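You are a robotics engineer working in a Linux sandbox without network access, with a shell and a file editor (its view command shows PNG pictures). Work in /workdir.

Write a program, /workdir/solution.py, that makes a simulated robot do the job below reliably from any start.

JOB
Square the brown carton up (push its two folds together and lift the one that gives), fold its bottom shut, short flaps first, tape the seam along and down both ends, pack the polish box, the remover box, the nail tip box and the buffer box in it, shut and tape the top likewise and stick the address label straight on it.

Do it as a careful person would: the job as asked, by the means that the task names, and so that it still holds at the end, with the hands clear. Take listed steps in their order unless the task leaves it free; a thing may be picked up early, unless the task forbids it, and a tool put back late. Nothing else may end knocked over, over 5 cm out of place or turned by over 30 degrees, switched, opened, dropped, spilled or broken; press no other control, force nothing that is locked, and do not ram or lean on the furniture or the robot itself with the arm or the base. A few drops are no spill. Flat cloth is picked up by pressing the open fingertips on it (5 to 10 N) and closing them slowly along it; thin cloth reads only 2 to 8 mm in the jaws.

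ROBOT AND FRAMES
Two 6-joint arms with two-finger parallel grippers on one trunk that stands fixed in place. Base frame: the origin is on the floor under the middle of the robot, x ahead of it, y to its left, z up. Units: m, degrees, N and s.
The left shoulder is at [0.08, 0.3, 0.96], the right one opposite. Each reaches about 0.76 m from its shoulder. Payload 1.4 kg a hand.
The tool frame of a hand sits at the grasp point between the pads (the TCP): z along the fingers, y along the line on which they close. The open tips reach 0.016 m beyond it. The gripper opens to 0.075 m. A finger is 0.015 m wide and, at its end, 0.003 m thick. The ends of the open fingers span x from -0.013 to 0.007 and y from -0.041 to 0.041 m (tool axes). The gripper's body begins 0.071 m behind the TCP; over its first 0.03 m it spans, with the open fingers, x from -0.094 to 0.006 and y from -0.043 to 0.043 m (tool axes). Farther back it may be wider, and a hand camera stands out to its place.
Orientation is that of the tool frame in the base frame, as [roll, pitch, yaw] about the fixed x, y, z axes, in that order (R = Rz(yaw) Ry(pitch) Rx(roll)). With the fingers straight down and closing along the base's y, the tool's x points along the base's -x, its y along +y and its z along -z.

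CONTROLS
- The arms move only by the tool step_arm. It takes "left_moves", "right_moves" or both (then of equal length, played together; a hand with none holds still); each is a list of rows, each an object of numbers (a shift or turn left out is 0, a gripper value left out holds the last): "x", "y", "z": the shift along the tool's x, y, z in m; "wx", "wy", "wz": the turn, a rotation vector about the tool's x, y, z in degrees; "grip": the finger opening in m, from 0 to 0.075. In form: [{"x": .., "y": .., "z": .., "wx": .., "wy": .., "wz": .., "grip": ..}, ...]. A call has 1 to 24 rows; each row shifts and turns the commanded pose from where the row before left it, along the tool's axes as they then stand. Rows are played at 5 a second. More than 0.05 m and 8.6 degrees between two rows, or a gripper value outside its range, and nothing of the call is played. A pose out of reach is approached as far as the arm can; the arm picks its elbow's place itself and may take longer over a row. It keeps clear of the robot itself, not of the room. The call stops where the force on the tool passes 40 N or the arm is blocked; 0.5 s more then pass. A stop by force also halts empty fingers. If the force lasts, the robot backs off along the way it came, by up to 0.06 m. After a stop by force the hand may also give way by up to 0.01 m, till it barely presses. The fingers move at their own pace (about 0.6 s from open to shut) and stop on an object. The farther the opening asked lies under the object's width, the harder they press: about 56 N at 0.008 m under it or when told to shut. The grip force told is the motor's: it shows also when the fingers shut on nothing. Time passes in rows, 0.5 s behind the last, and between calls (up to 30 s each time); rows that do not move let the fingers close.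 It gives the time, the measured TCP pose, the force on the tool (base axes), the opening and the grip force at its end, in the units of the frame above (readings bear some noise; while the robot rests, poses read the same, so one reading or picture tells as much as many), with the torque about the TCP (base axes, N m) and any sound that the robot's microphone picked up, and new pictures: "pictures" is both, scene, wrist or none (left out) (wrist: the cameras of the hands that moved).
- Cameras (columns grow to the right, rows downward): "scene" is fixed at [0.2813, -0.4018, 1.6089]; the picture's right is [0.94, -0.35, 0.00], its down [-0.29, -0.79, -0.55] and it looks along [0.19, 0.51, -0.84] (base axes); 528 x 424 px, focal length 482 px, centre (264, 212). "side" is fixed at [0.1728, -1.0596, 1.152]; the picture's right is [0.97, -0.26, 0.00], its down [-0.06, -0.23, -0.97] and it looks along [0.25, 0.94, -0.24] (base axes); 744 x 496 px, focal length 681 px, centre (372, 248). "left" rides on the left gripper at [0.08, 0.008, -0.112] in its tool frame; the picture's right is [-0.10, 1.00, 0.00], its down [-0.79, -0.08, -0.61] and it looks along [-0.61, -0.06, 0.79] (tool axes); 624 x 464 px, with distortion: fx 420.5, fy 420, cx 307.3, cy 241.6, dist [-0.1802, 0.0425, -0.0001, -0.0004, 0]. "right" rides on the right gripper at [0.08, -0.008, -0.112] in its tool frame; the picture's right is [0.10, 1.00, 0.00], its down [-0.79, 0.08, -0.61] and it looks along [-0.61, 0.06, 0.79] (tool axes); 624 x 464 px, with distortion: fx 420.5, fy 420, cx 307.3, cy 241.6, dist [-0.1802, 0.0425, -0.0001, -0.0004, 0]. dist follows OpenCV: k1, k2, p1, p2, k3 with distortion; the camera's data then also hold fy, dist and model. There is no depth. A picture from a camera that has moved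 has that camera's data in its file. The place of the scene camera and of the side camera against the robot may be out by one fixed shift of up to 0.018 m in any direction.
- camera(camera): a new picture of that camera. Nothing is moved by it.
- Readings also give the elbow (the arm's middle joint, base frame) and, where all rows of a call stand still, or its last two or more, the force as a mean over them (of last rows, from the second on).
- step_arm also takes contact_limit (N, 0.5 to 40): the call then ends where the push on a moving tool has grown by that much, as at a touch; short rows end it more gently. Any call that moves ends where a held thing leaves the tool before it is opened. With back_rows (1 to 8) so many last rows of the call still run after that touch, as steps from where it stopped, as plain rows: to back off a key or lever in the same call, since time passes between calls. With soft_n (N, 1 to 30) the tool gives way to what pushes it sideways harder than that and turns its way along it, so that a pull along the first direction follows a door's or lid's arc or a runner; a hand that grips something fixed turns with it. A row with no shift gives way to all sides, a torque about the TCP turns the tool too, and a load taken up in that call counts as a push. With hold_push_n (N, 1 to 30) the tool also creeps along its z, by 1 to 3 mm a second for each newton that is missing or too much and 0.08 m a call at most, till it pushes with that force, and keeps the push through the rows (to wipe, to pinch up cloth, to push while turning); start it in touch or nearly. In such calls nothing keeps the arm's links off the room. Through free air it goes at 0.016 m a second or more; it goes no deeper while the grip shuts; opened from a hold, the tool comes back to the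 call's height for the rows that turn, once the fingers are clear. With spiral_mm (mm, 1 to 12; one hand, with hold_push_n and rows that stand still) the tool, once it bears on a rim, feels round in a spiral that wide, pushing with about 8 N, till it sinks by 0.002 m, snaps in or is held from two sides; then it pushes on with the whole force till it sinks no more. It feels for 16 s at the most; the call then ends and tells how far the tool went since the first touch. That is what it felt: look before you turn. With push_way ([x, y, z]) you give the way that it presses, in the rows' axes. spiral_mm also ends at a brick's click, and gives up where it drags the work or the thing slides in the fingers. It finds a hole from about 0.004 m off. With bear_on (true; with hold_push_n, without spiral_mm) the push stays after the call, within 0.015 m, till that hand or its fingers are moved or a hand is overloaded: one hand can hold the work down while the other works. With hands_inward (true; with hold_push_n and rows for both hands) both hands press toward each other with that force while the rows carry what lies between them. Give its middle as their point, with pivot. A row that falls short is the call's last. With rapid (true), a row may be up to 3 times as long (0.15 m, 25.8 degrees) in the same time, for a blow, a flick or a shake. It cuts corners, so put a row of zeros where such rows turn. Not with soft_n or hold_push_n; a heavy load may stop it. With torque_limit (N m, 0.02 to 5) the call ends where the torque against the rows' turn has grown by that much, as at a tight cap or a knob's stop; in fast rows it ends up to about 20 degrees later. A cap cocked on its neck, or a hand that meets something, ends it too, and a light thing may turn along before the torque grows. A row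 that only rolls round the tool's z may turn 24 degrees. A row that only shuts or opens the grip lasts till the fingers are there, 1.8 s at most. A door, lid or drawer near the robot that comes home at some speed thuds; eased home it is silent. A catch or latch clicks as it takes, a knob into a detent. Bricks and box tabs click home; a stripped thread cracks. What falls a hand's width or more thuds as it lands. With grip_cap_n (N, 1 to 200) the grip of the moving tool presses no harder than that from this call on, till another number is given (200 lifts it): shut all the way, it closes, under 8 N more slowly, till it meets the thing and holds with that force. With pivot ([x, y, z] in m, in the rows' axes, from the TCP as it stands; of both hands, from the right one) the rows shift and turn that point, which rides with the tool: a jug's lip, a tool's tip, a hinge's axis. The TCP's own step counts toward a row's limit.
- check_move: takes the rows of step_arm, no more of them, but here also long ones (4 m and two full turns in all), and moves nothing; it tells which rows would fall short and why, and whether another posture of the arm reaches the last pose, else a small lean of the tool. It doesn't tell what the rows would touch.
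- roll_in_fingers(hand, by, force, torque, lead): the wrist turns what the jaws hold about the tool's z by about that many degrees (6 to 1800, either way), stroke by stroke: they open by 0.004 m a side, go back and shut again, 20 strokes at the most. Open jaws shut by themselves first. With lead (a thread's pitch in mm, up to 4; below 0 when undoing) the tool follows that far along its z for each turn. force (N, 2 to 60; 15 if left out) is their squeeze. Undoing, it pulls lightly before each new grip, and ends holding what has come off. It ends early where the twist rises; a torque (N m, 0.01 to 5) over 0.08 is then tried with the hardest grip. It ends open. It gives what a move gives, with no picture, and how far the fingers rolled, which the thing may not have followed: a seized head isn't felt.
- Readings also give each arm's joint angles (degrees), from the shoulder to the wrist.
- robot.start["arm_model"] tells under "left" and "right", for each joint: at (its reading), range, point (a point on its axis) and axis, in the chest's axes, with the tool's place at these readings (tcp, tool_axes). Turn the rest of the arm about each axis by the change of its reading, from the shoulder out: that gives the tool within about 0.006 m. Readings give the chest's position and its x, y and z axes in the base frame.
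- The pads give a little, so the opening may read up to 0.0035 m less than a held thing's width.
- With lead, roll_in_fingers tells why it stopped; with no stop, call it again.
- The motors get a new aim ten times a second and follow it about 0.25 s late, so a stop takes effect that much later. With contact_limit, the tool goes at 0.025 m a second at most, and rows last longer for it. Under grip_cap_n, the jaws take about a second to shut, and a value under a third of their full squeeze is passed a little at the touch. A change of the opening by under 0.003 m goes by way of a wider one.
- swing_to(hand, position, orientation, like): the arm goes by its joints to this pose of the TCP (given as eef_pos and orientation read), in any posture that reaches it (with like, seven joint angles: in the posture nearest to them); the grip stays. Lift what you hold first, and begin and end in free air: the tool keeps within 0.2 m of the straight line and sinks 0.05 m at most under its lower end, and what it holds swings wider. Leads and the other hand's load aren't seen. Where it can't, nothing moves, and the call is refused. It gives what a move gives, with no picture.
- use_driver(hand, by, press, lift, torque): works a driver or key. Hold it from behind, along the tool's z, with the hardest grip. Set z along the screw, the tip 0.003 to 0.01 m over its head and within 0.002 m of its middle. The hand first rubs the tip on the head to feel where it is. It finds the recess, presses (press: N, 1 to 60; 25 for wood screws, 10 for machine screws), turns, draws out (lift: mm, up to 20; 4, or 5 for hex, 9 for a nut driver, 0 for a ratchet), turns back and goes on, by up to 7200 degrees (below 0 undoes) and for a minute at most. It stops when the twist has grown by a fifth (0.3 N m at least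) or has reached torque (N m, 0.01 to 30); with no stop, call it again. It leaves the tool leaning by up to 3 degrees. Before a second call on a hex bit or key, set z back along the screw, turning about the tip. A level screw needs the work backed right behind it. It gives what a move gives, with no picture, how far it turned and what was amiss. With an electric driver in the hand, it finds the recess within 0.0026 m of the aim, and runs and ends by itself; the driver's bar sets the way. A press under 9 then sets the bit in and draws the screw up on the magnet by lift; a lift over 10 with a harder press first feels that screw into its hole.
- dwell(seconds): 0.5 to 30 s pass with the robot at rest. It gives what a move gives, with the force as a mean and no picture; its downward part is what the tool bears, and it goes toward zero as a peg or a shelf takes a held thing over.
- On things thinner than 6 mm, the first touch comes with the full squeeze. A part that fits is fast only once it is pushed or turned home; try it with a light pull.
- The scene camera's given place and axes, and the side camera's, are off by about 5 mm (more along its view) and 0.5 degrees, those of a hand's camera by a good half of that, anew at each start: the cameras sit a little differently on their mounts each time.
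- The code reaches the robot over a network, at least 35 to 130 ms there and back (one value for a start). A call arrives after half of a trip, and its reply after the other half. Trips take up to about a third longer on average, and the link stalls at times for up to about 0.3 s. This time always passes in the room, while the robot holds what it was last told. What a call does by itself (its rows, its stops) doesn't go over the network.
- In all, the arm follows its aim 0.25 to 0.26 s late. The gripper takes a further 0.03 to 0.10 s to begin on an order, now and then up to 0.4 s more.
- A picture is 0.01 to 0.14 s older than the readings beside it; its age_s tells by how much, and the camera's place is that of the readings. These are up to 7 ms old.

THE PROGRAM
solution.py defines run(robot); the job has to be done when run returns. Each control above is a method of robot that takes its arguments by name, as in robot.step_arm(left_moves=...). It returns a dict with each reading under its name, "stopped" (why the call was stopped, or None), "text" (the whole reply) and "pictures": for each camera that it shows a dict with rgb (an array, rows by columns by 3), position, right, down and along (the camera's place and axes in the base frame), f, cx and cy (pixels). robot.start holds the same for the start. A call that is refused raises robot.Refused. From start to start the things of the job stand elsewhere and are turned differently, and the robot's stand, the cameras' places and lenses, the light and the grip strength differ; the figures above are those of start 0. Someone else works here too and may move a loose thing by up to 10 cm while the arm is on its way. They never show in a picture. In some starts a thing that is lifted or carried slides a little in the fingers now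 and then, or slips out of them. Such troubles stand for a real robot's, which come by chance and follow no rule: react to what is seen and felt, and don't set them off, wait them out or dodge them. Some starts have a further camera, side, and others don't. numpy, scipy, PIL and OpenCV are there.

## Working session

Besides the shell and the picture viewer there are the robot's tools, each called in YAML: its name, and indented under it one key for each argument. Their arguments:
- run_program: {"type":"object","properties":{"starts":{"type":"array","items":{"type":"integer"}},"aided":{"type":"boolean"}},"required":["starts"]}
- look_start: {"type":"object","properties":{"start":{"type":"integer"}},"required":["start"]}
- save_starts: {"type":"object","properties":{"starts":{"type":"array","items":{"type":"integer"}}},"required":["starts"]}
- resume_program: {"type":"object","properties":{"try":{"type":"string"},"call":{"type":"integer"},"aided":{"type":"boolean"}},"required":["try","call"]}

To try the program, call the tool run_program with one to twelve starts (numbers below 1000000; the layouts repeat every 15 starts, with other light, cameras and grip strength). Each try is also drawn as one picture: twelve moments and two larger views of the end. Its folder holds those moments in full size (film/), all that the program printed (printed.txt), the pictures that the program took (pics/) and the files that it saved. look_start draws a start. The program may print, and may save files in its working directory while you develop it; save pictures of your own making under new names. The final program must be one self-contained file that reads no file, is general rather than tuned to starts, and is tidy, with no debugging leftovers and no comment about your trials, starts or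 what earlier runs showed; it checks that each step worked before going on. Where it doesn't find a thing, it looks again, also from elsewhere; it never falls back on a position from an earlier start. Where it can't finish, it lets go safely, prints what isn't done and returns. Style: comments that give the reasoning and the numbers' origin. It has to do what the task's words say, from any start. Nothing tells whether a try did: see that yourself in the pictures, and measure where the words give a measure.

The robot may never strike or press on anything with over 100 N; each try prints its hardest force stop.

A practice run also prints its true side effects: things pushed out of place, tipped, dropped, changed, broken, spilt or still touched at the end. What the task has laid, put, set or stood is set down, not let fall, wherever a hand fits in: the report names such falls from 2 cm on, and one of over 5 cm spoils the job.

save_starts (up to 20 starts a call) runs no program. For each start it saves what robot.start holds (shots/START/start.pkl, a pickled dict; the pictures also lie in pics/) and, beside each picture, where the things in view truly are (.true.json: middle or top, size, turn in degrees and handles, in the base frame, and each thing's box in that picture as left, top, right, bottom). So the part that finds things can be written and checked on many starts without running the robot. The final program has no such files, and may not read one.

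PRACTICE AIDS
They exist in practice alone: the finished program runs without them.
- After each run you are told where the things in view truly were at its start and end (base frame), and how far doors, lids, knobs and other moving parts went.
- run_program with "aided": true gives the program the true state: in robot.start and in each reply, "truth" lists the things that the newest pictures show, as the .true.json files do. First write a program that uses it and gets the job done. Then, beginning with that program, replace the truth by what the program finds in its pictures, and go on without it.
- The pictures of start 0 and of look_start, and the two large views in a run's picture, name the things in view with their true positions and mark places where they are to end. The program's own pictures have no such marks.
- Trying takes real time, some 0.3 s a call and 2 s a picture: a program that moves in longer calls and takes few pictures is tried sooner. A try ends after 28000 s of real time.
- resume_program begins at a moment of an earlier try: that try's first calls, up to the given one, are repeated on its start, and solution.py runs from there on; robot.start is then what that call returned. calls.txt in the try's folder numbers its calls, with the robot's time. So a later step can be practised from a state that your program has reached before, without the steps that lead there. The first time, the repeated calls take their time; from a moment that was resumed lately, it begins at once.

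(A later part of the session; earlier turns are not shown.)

```bash
cd /workdir && wc -l src/*.py dev/*.py
```

```text
   241 src/a_geometry.py
   110 src/b_arms.py
   303 src/c_vision.py
   313 src/d_bench.py
   216 src/e_square.py
    99 src/f_close.py
     4 src/z_run.py
     1 dev/all.py
    78 dev/base.py
    48 dev/bot0.py
   113 dev/bot1.py
    12 dev/build.py
    31 dev/cal.py
    31 dev/cam.py
    26 dev/col.py
    17 dev/colours.py
     4 dev/crop.py
    28 dev/e1.py
    22 dev/e10.py
    22 dev/e11.py
    19 dev/e12.py
    23 dev/e13.py
    17 dev/e14.py
    24 dev/e15.py
    24 dev/e16.py
    23 dev/e2.py
    29 dev/e3.py
    28 dev/e4.py
    30 dev/e5.py
    44 dev/e6.py
    35 dev/e7.py
    16 dev/e8.py
    13 dev/e9.py
    53 dev/fit0.py
    37 dev/gun.py
    92 dev/hook.py
    30 dev/lay.py
    17 dev/ld.py
    15 dev/mont.py
    16 dev/off.py
    27 dev/tr.py
    24 dev/x1.py
    10 dev/x2.py
  2365 total
```

```bash
cd /workdir && cat src/a_geometry.py src/b_arms.py
```

```text
import math
import re

import cv2
import numpy as np
from scipy.optimize import least_squares
from scipy.spatial.transform import Rotation

# ---------------------------------------------------------------------------------------------
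# Geometry. Lengths are in m, angles in degrees, forces in N; a pose is a 4 x 4 matrix.
# ---------------------------------------------------------------------------------------------

X, Y, UP = np.eye(3)
TABLE = 0.74  # height of the table top


def vec(*values):
    return np.array(values, float)


def unit(v):
    return np.asarray(v, float) / np.linalg.norm(v)


def sin(angle):
    return math.sin(math.radians(angle))


def cos(angle):
    return math.cos(math.radians(angle))


def atan(y, x):
    return math.degrees(math.atan2(y, x))


def wrap(angle, period=360.0):
    return (angle + period / 2) % period - period / 2


def turn(axis, angle):
    """Rotation matrix about a unit axis."""
    x, y, z = axis
    cross = np.array([[0, -z, y], [z, 0, -x], [-y, x, 0]])
    return np.eye(3) + sin(angle) * cross + (1 - cos(angle)) * cross @ cross


def pose(place=(0, 0, 0), axes=None):
    T = np.eye(4)
    T[:3, 3] = place
    if axes is not None:
        T[:3, :3] = axes
    return T


def level(x, y, yaw, z=TABLE):
    """Pose of something that stands level at height z."""
    return pose((x, y, z), turn(UP, yaw))


def yaw_of(T):
    return atan(T[1, 0], T[0, 0])


def inv(T):
    return pose(-T[:3, :3].T @ T[:3, 3], T[:3, :3].T)


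def apply(T, points):
    return np.asarray(points, float) @ T[:3, :3].T + T[:3, 3]


def shifted(T, shift):
    return pose(T[:3, 3] + shift, T[:3, :3])


def twist(A, B):
    """Rotation vector that takes pose A to pose B, in A's axes."""
    return Rotation.from_matrix(A[:3, :3].T @ B[:3, :3]).as_rotvec(degrees=True)


def spin(rotation_vector):
    return Rotation.from_rotvec(rotation_vector, degrees=True).as_matrix()


def distance(A, B):
    return float(np.linalg.norm(A[:3, 3] - B[:3, 3]))


def blend(A, B, share):
    return pose(A[:3, 3] + share * (B[:3, 3] - A[:3, 3]), A[:3, :3] @ spin(share * twist(A, B)))


def cuboid(x0, x1, y0, y1, z0, z1):
    """The eight corners of a block; corners 4, 2 and 1 lie along its edges from corner 0."""
    return np.array([(x, y, z) for x in (x0, x1) for y in (y0, y1) for z in (z0, z1)], float)


def drum(x, y, radius, z0, z1):
    """Points round both rims of an upright cylinder."""
    return np.array([(x + radius * cos(a), y + radius * sin(a), z)
                     for a in range(0, 360, 20) for z in (z0, z1)])


def balls_of(points, radius=0.0):
    return np.column_stack([points, np.full(len(points), radius)])


class Blocks:
    """A set of cuboids that balls (x, y, z, radius) can be measured against all at once."""

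    def __init__(self, cuboids):
        corners = np.array(cuboids)
        edges = corners[:, (4, 2, 1)] - corners[:, :1]
        self.middle = corners.mean(axis=1, keepdims=True)
        self.half = np.linalg.norm(edges, axis=2)[:, None] / 2
        self.axes = edges.transpose(0, 2, 1) / (2 * self.half)

    def gap(self, balls):
        out = np.abs((balls[:, :3] - self.middle) @ self.axes) - self.half
        return float((np.linalg.norm(np.maximum(out, 0), axis=2)
                      + np.minimum(out.max(axis=2), 0) - balls[:, 3]).min())


def apart(A, B):
    """Least gap between two sets of balls."""
    a, b = A[:, :3], B[:, :3]
    squared = (a * a).sum(axis=1)[:, None] + (b * b).sum(axis=1) - 2 * a @ b.T
    return float((np.sqrt(np.abs(squared)) - A[:, 3:] - B[:, 3]).min())


def search(cost, *ranges):
    """The cheapest parameters within ranges of (preferred, low, high).

    Random trials close in on the best so far; straying from the preferred values costs a little.
    """
    wish, low, high = np.array(ranges, float).T
    span = np.maximum(high - low, 1e-9)
    chance = np.random.default_rng(0)
    best, least = wish, cost(*wish)
    for width in np.geomspace(0.6, 0.02, 90 * len(wish) if least > 1e-6 else 0):
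        step = chance.normal(size=len(wish)) * (chance.random(len(wish)) < 0.7)
        trial = np.clip(best + width * span * step, low, high)
        price = cost(*trial) + 0.5 * (((trial - wish) / span) ** 2).sum()
        if price < least:
            best, least = trial, price
    return best


# ---------------------------------------------------------------------------------------------
# The arms. Link lengths and joint ranges are those of robot.start["arm_model"].
# ---------------------------------------------------------------------------------------------

SIDE = {"left": 1.0, "right": -1.0}
SHOULDER = {hand: vec(0.06, 0.3 * s, 0.96) for hand, s in SIDE.items()}  # on the first joint's axis
UPPER_ARM, FOREARM, WRIST_LINK, FOREARM_KINK = 0.264, 0.2523, 0.074, 13.75
WRIST = vec(-0.044, 0.0, -0.1662)  # where the last two axes meet, in the tool frame
TIP = vec(0.0, 0.0, 0.016)  # the middle of the fingers' ends
APEX = vec(0.007, 0.0, 0.016)  # their corner on the camera's side
LOWEST = vec(-148, -88, 20, -88, 2, -118)  # the elbow is kept short of straight
HIGHEST = vec(173, 118, 175, 88, 178, 118)
STIFFNESS = vec(330, 330, 330, 14.3, 14.3, 11.5)  # N m per radian that a joint lags its aim
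PARKED = vec(-10, -10, 85, 70, 90, 0)  # joints that put the hand high up beside the work

# Cross-sections of a finger from tip to carriage: tool z, tool x of its sloping edge, thickness.
# Its other edge is straight, at tool x = 0.007.
FINGER = ((0.016, -0.008, 0.003), (-0.018, -0.036, 0.007), (-0.04, -0.057, 0.015),
          (-0.065, -0.094, 0.021), (-0.082, -0.094, 0.021))
FINGER_POINTS = np.array([(x, y, z) for z, edge, thick in FINGER
                          for x in (0.007, edge / 2, edge) for y in (0, thick)])
GRIPPER_BODY = cuboid(-0.094, 0.006, -0.043, 0.043, -0.101, -0.068)
# Balls round the gripper's motor, the camera's stalk and the camera.
HAND_BALLS = np.array([(-0.044, 0, -0.115, 0.034), (-0.044, 0, -0.14, 0.033), (-0.044, 0, -0.166, 0.035),
                       (0.01, 0, -0.13, 0.007), (0.035, 0, -0.129, 0.007), (0.06, 0, -0.127, 0.007),
                       (0.093, 0, -0.125, 0.018)])
# The robot's own platform and the pole behind it.
STAND = [cuboid(-0.2, 0.167, -0.48, 0.48, 0.81, 0.872), cuboid(-0.1, 0.0, -0.05, 0.05, 0.8, 2.0)]


def hand_axes(heading, dip, roll=0.0):
    """Tool axes with the fingers along a heading, dip below level; unrolled, the camera is below."""
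    return turn(UP, heading) @ turn(Y, 90 + dip) @ turn(UP, roll)


def tip_pose(place, axes, point=TIP):
    """Tool pose that puts a point of the tool, by default the fingertips, at a place."""
    return pose(np.asarray(place, float) - axes @ point, axes)


def joints_for(hand, T):
    """Joint angles for a tool pose. Beyond reach the elbow angle goes on falling, 1 degree a mm."""
    s = SIDE[hand]
    wrist = apply(T, WRIST) - SHOULDER[hand]
    azimuth = atan(wrist[1], wrist[0])
    x, _, z = T[:3, :3].T @ turn(UP, azimuth)  # the tool's axes in the arm's upright plane
    dip, side = atan(-z[2], z[0]), atan(z[1], math.hypot(z[0], z[2]))
    out = math.hypot(wrist[0], wrist[1]) - 0.02 - WRIST_LINK * cos(dip)
    up = wrist[2] + WRIST_LINK * sin(dip)
    stretch = math.hypot(out, up)
    c = max(-1.0, min(1.0, (stretch ** 2 - UPPER_ARM ** 2 - FOREARM ** 2) / (2 * UPPER_ARM * FOREARM)))
    bend = math.degrees(math.acos(c))
    shoulder = atan(out, up) - atan(FOREARM * sin(bend), UPPER_ARM + FOREARM * c)
    elbow = bend + FOREARM_KINK
    roll = atan(x[1] / max(cos(side), 1e-6), -sin(dip) * x[0] - cos(dip) * x[2])
    return vec(-s * azimuth, shoulder, elbow - 1000 * max(0.0, stretch - UPPER_ARM - FOREARM),
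               wrap(dip + 90 - shoulder - elbow), 90 + s * side, -s * roll)


def chain(hand, q):
    """The tool pose for joint angles, with a point on each joint's axis and its direction."""
    s = SIDE[hand]
    T, points, axes = pose(SHOULDER[hand]), [], []
    for shift, axis, angle in (((0, 0, 0), -s * UP, q[0]), ((0.02, 0, 0), Y, q[1]),
                               ((0, 0, UPPER_ARM), Y, q[2] - FOREARM_KINK),
                               ((0, 0, FOREARM), Y, q[3] + FOREARM_KINK),
                               ((0, 0, WRIST_LINK), -s * X, q[4] - 90), ((0, 0, 0), -s * UP, q[5])):
        T = T @ pose(shift, turn(axis, angle))
        points.append(T[:3, 3])
        axes.append(T[:3, :3] @ axis)
    return T @ pose(-WRIST), np.array(points), np.array(axes)


def give(hand, q, force, point):
    """Degrees by which each soft joint lags its aim while a point of the tool exerts a force."""
    T, points, axes = chain(hand, q)
    return np.degrees((axes * np.cross(apply(T, point) - points, force)).sum(axis=1) / STIFFNESS)


def hand_parts(T, opening):
    """The two fingers and the gripper's body, each as points whose hull it is."""
    fingers = [(FINGER_POINTS + Y * opening / 2) * (1, s, 1) for s in (1, -1)]
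    return [apply(T, part) for part in fingers + [GRIPPER_BODY]]


def arm_balls(hand, q):
    """Balls round all that lies behind the gripper's body, up to the shoulder."""
    T, p, axes = chain(hand, q)
    wrist_motor = p[4] - 0.06 * np.cross(axes[3], (p[4] - p[3]) / WRIST_LINK)
    links = [a + share * (b - a) for a, b in ((p[1], p[2]), (p[2], p[3])) for share in (0.2, 0.4, 0.6, 0.8)]
    return np.vstack([np.column_stack([apply(T, HAND_BALLS[:, :3]), HAND_BALLS[:, 3]]),
                      balls_of([wrist_motor, p[3]], 0.041), balls_of(links, 0.036), balls_of([p[2]], 0.05)])


def pushing(hand, T, force, point=TIP):
    """The aim beyond T with which the soft arm, held up at T, exerts a force there."""
    q = np.clip(joints_for(hand, T), LOWEST, HIGHEST)
    return chain(hand, q + give(hand, q, force, point))[0]


class Trouble(Exception):
    """A step did not work."""


class Arms:
    """Moves the hands. A stance is a dict of true tool poses by hand; a hand left out holds still."""

    def __init__(self, robot):
        self.robot, self.reply = robot, robot.start
        self.offset = {hand: np.zeros(6) for hand in SIDE}  # true less read joint angles
        self.aim = {hand: self.read(hand) for hand in SIDE}  # rows count from the last aim
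        self.load = {}  # by hand: points round what it holds, their weight and where that acts

    def read(self, hand):
        axes = Rotation.from_euler("xyz", self.reply[hand + "_orientation"], degrees=True)
        return pose(self.reply[hand + "_eef_pos"], axes.as_matrix())

    def joints(self, hand):
        return joints_for(hand, self.read(hand)) + self.offset[hand]

    def at(self, hand):
        return chain(hand, self.joints(hand))[0]

    def tip(self, hand, frame):
        return apply(inv(frame) @ self.at(hand), TIP)

    def opening(self, hand):
        return self.reply[hand + "_gripper_width"]

    def order(self, hand, T):
        """The aim, as the robot reads poses, that brings the tool truly to T or as near as it can.

        An aim beyond reach would be cut short unseen, and later rows would count from elsewhere.
        """
        q = np.clip(joints_for(hand, T), LOWEST, HIGHEST)
        if hand in self.load:
            _, weight, middle = self.load[hand]
            q = q + give(hand, q, weight * UP, middle)
        return chain(hand, np.clip(q - self.offset[hand], LOWEST + 2, HIGHEST - 2))[0]

    def move(self, *stances, speed=0.06, rest=0, grip=None):
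        """Go straight from stance to stance, set the openings in grip and rest for some rows."""
        last = {hand: self.aim[hand] for stance in (*stances, grip or {}) for hand in stance}
        aims = []
        for stance in stances:
            goal = {**last, **{hand: self.order(hand, T) for hand, T in stance.items()}}
            aims += self.between(last, goal, speed)
            last = goal
        aims += [last] * rest
        while aims:
            aims = self.between({hand: self.aim[hand] for hand in last}, aims[0], 0.25) + aims[1:]
            aims = aims[self.play(aims[:24], grip or {}):]

    def settle(self, stance):
        """A free hand that rests far off its aim has lost count of that aim: count anew from where it is."""
        for hand, T in stance.items():
            aim = self.order(hand, self.at(hand))
            if distance(aim, self.aim[hand]) > (0.02 if hand in self.load else 0.006):
                self.aim[hand] = aim
                self.move({hand: T}, rest=1)

    @staticmethod
    def between(start, goal, speed):
        """One aim a row, at five rows a second and within a row's limits."""
        shift, angle = min(speed / 5, 0.049), min(2 + 30 * speed, 8.5)
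        count = max(math.ceil(max(distance(start[hand], T) / shift,
                                  np.linalg.norm(twist(start[hand], T)) / angle, 1) - 1e-6)
                    for hand, T in goal.items())
        return [{hand: blend(start[hand], T, i / count) for hand, T in goal.items()}
                for i in range(1, count + 1)]

    def play(self, aims, grip):
        """Play one call's worth of aims; gives how many of them are done with."""
        moves = {}
        for hand in aims[0]:
            rows = []
            for aim in aims:
                step = [*(inv(self.aim[hand]) @ aim[hand])[:3, 3], *twist(self.aim[hand], aim[hand])]
                rows.append({key: round(float(value), 6)
                             for key, value in zip(("x", "y", "z", "wx", "wy", "wz"), step)})
                self.aim[hand] = aim[hand]
            if hand in grip:
                rows[0]["grip"] = float(grip[hand])
            moves[hand + "_moves"] = rows
        self.reply = self.robot.step_arm(**moves)
        why = self.reply["stopped"]
        for hand in aims[0]:
            if why:  # a stop resets the aim
                self.aim[hand] = self.read(hand)
            elif hand + " hand out of reach" in self.reply["text"]:  # the aim stayed behind
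                self.aim[hand] = self.order(hand, self.at(hand))
        if not why:
            return len(aims)
        row = re.search(r"row (\d+)", why)
        if "held thing left" in why and row:
            return int(row.group(1))  # a flap that slides off a finger; real loads are checked later
        raise Trouble(why)

    def shut(self, hand, force=200):
        """Shut the fingers with at most that force; gives the opening they come to."""
        self.reply = self.robot.step_arm(grip_cap_n=force, **{hand + "_moves": [{"grip": 0.0}] * 4})
        return self.opening(hand)
```

```bash
cd /workdir && cat src/c_vision.py
```

```text
# ---------------------------------------------------------------------------------------------
# Seeing. Things are told by colour and placed by fitting a model's outline to that colour.
# ---------------------------------------------------------------------------------------------

# Hue, its half range, and the saturations between which a pixel comes to count, once white is white.
COLOURS = {"pink": (-12, 21, 0.1, 0.22), "red": (4, 13, 0.25, 0.55), "yellow": (54, 9, 0.35, 0.55),
           "green": (134, 28, 0.08, 0.2), "teal": (181, 15, 0.3, 0.55), "purple": (270, 26, 0.12, 0.34),
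           "card": (36, 10, 0.14, 0.34), "tape": (33, 7, 0.45, 0.6)}
EYE = vec(0.08, 0.0, -0.112)  # a hand's camera in its tool frame


def ramp(value, start, end):
    return np.clip((value - start) / (end - start), 0, 1)


def white_in(rgb):
    """The colour of the bright, nearly grey pixels: table and walls."""
    pixels = cv2.blur(rgb, (5, 5)).reshape(-1, 3)[::5].astype(float)
    pale = pixels[(pixels.max(axis=1) < 250) & (pixels.min(axis=1) > 0.6 * pixels.max(axis=1))]
    return np.median(pale[pale.sum(axis=1) >= np.percentile(pale.sum(axis=1), 70)], axis=0)


class View:
    """An undistorted picture, its camera's pose T, and which of its pixels the robot leaves clear."""

    def __init__(self, picture, T, white):
        self.T = T
        self.focal = vec(picture["f"], picture.get("fy", picture["f"]))
        self.centre = vec(picture["cx"], picture["cy"])
        lens = np.vstack([np.column_stack([np.diag(self.focal), self.centre]), UP])
        self.rgb = cv2.undistort(np.asarray(picture["rgb"]), lens, vec(*picture.get("dist", [0] * 5)))
        even = cv2.GaussianBlur(np.float32(self.rgb / white), (0, 0), 0.8)
        self.hue, self.saturation, self.value = cv2.split(cv2.cvtColor(even, cv2.COLOR_RGB2HSV))
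        self.clear = np.ones_like(self.value)

    def pixels(self, points):
        local = apply(inv(self.T), points)
        return local[..., :2] / np.maximum(local[..., 2:], 0.005) * self.focal + self.centre

    def sample(self, image, points):
        """The image's values at a grid of points; 0 outside the picture."""
        return cv2.remap(image, np.float32(self.pixels(points)), None, cv2.INTER_LINEAR)

    def draw(self, parts, corner=(0, 0), zoom=1.0, size=None):
        """The silhouette of convex parts, in the whole picture or in a zoomed window on it."""
        canvas = np.zeros(size[::-1] if size else self.value.shape, np.uint8)
        for part in parts:
            outline = np.int32(np.round((self.pixels(part) - corner) * zoom * 16))
            cv2.fillConvexPoly(canvas, cv2.convexHull(outline), 1, cv2.LINE_8, 4)
        return np.float32(canvas)

    def hide(self, parts, margin):
        """Leave out the pixels that show these parts, or anything within a margin of them."""
        rim = drum(0, 0, 1, 0, 0)[::4] @ self.T[:3, :3].T
        self.clear *= 1 - self.draw([(part[:, None] + room * rim).reshape(-1, 3)
                                     for part, room in zip(parts, np.broadcast_to(margin, len(parts)))
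                                     if apply(inv(self.T), part)[:, 2].max() > 0.02])

    def colour(self, name):
        """For each pixel, how much it has a colour, and how much it counts."""
        if name == "white":  # the label, whose print is closed over
            paper = ramp(self.value, 0.45, 0.7) * ramp(self.saturation, 0.24, 0.16)
            return self.filled(paper), self.clear
        hue, spread, faint, full = COLOURS[name]
        has = (ramp(np.abs(wrap(self.hue - hue)), spread + 2, spread - 2)
               * ramp(self.saturation, faint, full) * (self.value > 0.1))
        if name == "green":  # the board, with all that stands on it
            solid = cv2.morphologyEx(np.uint8(has * self.clear > 0.5), cv2.MORPH_OPEN, np.ones((2, 2)))
            _, patches = cv2.connectedComponents(cv2.dilate(solid, np.ones((9, 9))))
            largest = np.bincount(patches.ravel(), solid.ravel()).argmax()
            points = cv2.findNonZero(solid * (patches == largest))
            return (has if points is None else cv2.fillConvexPoly(0 * has, cv2.convexHull(points), 1)), self.clear
        if name not in ("card", "tape"):
            return (has if name == "red" else self.filled(has)), self.clear
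        # Shaded card grows yellower as it grows richer; tape and the gun's board stay redder.
        cardlike = ramp(self.hue - 16 * self.saturation, 23.5, 25.5)
        if name == "tape":
            return has * (1 - cardlike), self.clear
        taped = has * (1 - cardlike) * (self.saturation > 0.55)
        dark = (self.value < 0.33) & (cv2.blur(has * cardlike, (9, 9)) < 0.8)  # may well be in front of it
        return has * cardlike, self.clear * (1 - cv2.dilate(np.uint8(dark), np.ones((3, 3)))) * (1 - taped)

    @staticmethod
    def filled(has):
        """The same patches without the holes that print leaves in them."""
        solid = cv2.morphologyEx(np.uint8(has > 0.5), cv2.MORPH_CLOSE, np.ones((5, 5)))
        outlines = cv2.findContours(solid, cv2.RETR_EXTERNAL, cv2.CHAIN_APPROX_SIMPLE)[0]
        return np.maximum(has, cv2.erode(cv2.drawContours(solid, outlines, -1, 1, -1), np.ones((3, 3))))


def locate(views, colour, size, near, reach, yaws):
    """The level rectangle of a size that best shows a colour within reach of a point, or None."""
    colours = [view.colour(colour) for view in views]
    cell = max(min(size) / 12, reach / 70)
    steps = np.arange(-reach - max(size), reach + max(size), cell)
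    grid = np.stack([*np.meshgrid(steps, steps), np.zeros((len(steps),) * 2)], axis=2)
    best, most = None, 0.25  # what is seen to match must outweigh what doesn't by this share
    for yaw in yaws:
        points = apply(level(near[0], near[1], yaw, near[2]), grid)
        votes = sum(view.sample((2 * has - 1) * counts, points) for view, (has, counts) in zip(views, colours))
        voters = sum(view.sample(counts, points) for view, (_, counts) in zip(views, colours))
        score = cv2.blur(votes / np.maximum(voters, 1), (round(size[0] / cell), round(size[1] / cell)))
        score = cv2.GaussianBlur(score, (0, 0), 1) * (np.linalg.norm(grid, axis=2) < reach)
        if score.max() > most:
            x, y, z = points.reshape(-1, 3)[score.argmax()]
            best, most = level(x, y, yaw, z), score.max()
    return best


def fingertip_in(views, expected):
    """The direction in which a hand's camera sees the top of its dark, shut fingers, over a changing ground."""
    view = views[-1]
    left, top = np.int32(view.pixels(expected)) - 35
    patch = np.median([each.value[top:top + 70, left:left + 70] for each in views], axis=0)
    dark = cv2.connectedComponents(np.uint8(patch < (np.median(patch[0]) + patch.min()) / 2))[1]
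    rows, columns = np.nonzero(dark == dark[-1, patch[-1].argmin()])
    return (vec(left + columns[rows < rows.min() + 3].mean(), top + rows.min() - 0.5) - view.centre) / view.focal


class Window:
    """The part of a view round a model, scaled so that the model is about 220 pixels across."""

    def __init__(self, view, colour, parts):
        pixels = np.clip(view.pixels(np.vstack(parts)), 0, view.value.shape[::-1])
        extent = np.ptp(pixels, axis=0)
        self.view, self.zoom = view, min(220 / max(extent.max(), 1), 3.0)
        self.corner = pixels.min(axis=0) - 50 / self.zoom
        self.size = tuple(int(n) // 12 * 12 for n in extent * self.zoom + 110)
        cut = self.zoom * np.column_stack([np.eye(2), -self.corner])
        self.has, self.counts = (cv2.warpAffine(image, cut, self.size) for image in view.colour(colour))

    def draw(self, parts):
        return self.view.draw(parts, self.corner, self.zoom, self.size)

    def misfit(self, parts, blur):
        """The blurred difference, weighted so that 30 pixels of outline are one measurement."""
        shrink = blur // 2
        small = cv2.resize(self.counts * (self.draw(parts) - self.has), None,
                           fx=1 / shrink, fy=1 / shrink, interpolation=cv2.INTER_AREA)
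        return cv2.GaussianBlur(small, (0, 0), blur / shrink).ravel() * shrink / math.sqrt(4 * blur)


class Fit:
    """The values for which model(values), a list of convex parts, best covers a colour.

    Gauss-Newton on silhouettes from blurred to sharp; spread is how far each value may be from its
    guess. match is 1 where the colour ends just at the outline and 0 where it has nothing to do with it.
    """

    def __init__(self, views, colour, model, guess, spread):
        guess = np.asarray(guess, float)
        free = np.diag(np.asarray(spread, float))[np.asarray(spread) > 0]
        x = np.zeros(len(free))
        for blur in (24, 12, 6, 4, 2):
            if blur > 6:
                windows = [Window(view, colour, model(guess + x @ free)) for view in views]
            for _ in range(3):
                values = guess + x @ free
                parts = model(values)
                size = np.ptp(np.vstack(parts), axis=0).max()
                slopes = []
                for way in free:  # differences over a step that moves the model by about half the blur
                    moved = 100 * np.abs(np.vstack(model(values + way / 100)) - np.vstack(parts)).max()
                    step = (blur + 2) * size / 500 / moved
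                    ahead, behind = model(values + step * way), model(values - step * way)
                    slopes.append(np.concatenate([window.misfit(ahead, blur) - window.misfit(behind, blur)
                                                  for window in windows]) / (2 * step))
                slopes = np.array(slopes)
                information = slopes @ slopes.T + np.eye(len(x))
                misfit = np.concatenate([window.misfit(parts, blur) for window in windows])
                x -= np.linalg.solve(information, slopes @ misfit + x)
        self.values = guess + x @ free
        self.covariance = free.T @ np.linalg.inv(information) @ free
        bands = np.zeros((2, 2))  # coloured and counted pixels just inside and just outside the outline
        for window in windows:
            shape = window.draw(model(self.values))
            for sums, change in zip(bands, (cv2.erode, cv2.dilate)):
                band = np.abs(change(shape, np.ones((11, 11))) - change(shape, np.ones((25, 25)))) * window.counts
                sums += (band * window.has).sum(), band.sum()
        inside, outside = bands[:, 0] / np.maximum(bands[:, 1], 300)
        self.match = inside - outside


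class Eyes:
    """Takes views with the cameras' poses corrected and the arms masked out."""

    def __init__(self, robot, arms):
        self.robot, self.arms = robot, arms
        pictures = robot.start["pictures"]
        self.white = {camera: white_in(np.asarray(picture["rgb"])) for camera, picture in pictures.items()}
        self.fixed = [camera for camera in pictures if camera not in SIDE]
        self.mount = {}  # a hand camera's pose in its tool frame, a fixed one's in the base frame
        for camera, picture in pictures.items():
            axes = np.column_stack([picture["right"], picture["down"], picture["along"]])
            T = pose(picture["position"], Rotation.from_matrix(axes).as_matrix())
            self.mount[camera] = inv(arms.read(camera)) @ T if camera in SIDE else T

    def view(self, camera):
        arms = self.arms
        T = arms.at(camera) @ self.mount[camera] if camera in SIDE else self.mount[camera]
        view = View(self.robot.camera(camera=camera)["pictures"][camera], T, self.white[camera])
        for hand in SIDE:
            view.hide(hand_parts(arms.at(hand), arms.opening(hand)), 0.003 if hand == camera else 0.01)
            if hand != camera:
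                balls = arm_balls(hand, arms.joints(hand))
                view.hide(balls[:, None, :3], balls[:, 3] + 0.015)
        return view

    def views(self, *cameras):
        return [self.view(camera) for camera in cameras]


# ---------------------------------------------------------------------------------------------
# The things of the job, with their measured sizes.
# ---------------------------------------------------------------------------------------------

LENGTH, WIDTH, HEIGHT = 0.21, 0.15, 0.096  # the carton, between its creases
FLAP, CARD = 0.075, 0.0035
END, BROAD = LENGTH / 2 + CARD, WIDTH / 2 + CARD  # from its middle to the outside of its walls
NEAR, LEFT, FAR, RIGHT = range(4)
BOARD = TABLE + 0.006  # top of the two work boards
GREEN_BOARD = cuboid(-0.17, 0.17, -0.115, 0.115, -0.006, 0.006)
BOXES = {"polish box": ("pink", (0.098, 0.05, 0.034)), "remover box": ("teal", (0.096, 0.038, 0.038)),
         "nail tip box": ("purple", (0.078, 0.048, 0.022)), "buffer box": ("yellow", (0.076, 0.05, 0.027))}

# The label's frame is at its middle, with x from its free end into the feeder that it lies on.
LABEL = cuboid(-0.045, 0.045, -0.03, 0.03, 0.0, 0.0005)
FEEDER = cuboid(-0.021, 0.097, -0.06, 0.06, -0.075, 0.0)
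LABEL_ON_BOARD = vec(0.068, -0.019, 0.081)

# The gun lies on its side. Its frame is in the middle of its handle, x toward the roller, z up.
HANDLE = cuboid(-0.06, 0.06, -0.011, 0.011, -0.017, 0.017)
HUB = drum(0.142, 0.029, 0.036, 0.024, 0.027)
ROLL = drum(0.142, 0.029, 0.052, -0.024, 0.024)
ROLLER, ROLLER_RADIUS = vec(0.235, -0.032, 0.0), 0.012
GUN_HALF = 0.029  # half its thickness
GUN_POINTS = np.vstack([HANDLE, ROLL, drum(*ROLLER[:2], ROLLER_RADIUS, -GUN_HALF, GUN_HALF)[::3],
                        [(x, -0.2 * x, -GUN_HALF) for x in (0.07, 0.11, 0.15, 0.19)]])
GUN_WEIGHT, GUN_MIDDLE = 4.7, vec(0.11, 0.015, 0.0)
GUN_BOARD = cuboid(-0.06, 0.28, -0.068, 0.092, -GUN_HALF - 0.05, -GUN_HALF)


def box_shape(name):
    """A box's corners, from its middle."""
    return cuboid(-0.5, 0.5, -0.5, 0.5, -0.5, 0.5) * BOXES[name][1]


class Carton:
    """The carton's place and shape.

    Its frame is at its middle, with y along its length and z toward its upper flaps. When it lies,
    those point toward the robot. corner is the angle between its walls: 90 when it is square.
    Flaps are listed near, left, far, right; at 0 they are open in line with their walls, at 90 shut.
    """

    def __init__(self, x, y, yaw, corner, *flaps, lying=False):
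        self.values = vec(x, y, yaw, corner, *(flaps or [0] * 8))
        self.lying, self.corner = lying, corner
        self.upper, self.lower = self.values[4:8], self.values[8:]
        self.spot = level(x, y, yaw)
        if lying:
            self.frame = self.spot @ pose((0, 0, CARD + WIDTH / 2 * sin(corner)), turn(Y, -90))
        else:  # on its lower flaps if they are open
            self.frame = self.spot @ pose((0, 0, HEIGHT / 2 + (CARD if min(self.lower) > 60 else FLAP)))
        self.rim = self.frame @ pose((0, 0, HEIGHT / 2))

    def at(self, spot):
        return Carton(*spot[:2, 3], yaw_of(spot), *self.values[3:], lying=self.lying)

    def tipped(self):
        """The carton after a quarter turn away from the robot."""
        flaps = [*self.upper, *self.lower] if self.lying else [*self.lower, *self.upper]
        return Carton(*self.values[:3], 90, *flaps, lying=not self.lying)

    def with_flaps(self, near, left, far, right):
        return Carton(*self.values[:3], 90, near, left, far, right, *self.lower)

    def wall(self, side):
        """A pose in the middle of a wall's inner face, with x outward; half the wall's length and height."""
        across = WIDTH / 2 * vec(sin(self.corner), -cos(self.corner), 0)
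        middle, outward = ((-across, 180), (Y * LENGTH / 2, self.corner),
                           (across, 0), (-Y * LENGTH / 2, self.corner + 180))[side]
        # The short flaps hinge one thickness lower, to lie under the long ones.
        half, high = (WIDTH / 2, HEIGHT / 2 - CARD) if side % 2 else (LENGTH / 2, HEIGHT / 2)
        return self.frame @ pose(middle, turn(UP, outward)), half, high

    def flap(self, side, angle=None):
        """A pose in the middle of an upper flap's crease, with x outward and z along the flap."""
        wall, _, high = self.wall(side)
        return wall @ pose((0, 0, high), turn(Y, -(self.upper[side] if angle is None else angle)))

    def parts(self):
        """Its four walls and eight flaps as cuboids."""
        parts = []
        for side in range(4):
            wall, half, high = self.wall(side)
            parts.append(apply(wall, cuboid(0, CARD, -half, half, -high, high)))
            for s, angle in ((1, self.upper[side]), (-1, self.lower[side])):
                hinge = wall @ pose((0, 0, s * high), turn(Y, -s * angle))
                parts.append(apply(hinge, cuboid(0, CARD, 0.002 - half, half - 0.002, 0, s * FLAP)))
        return parts
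```

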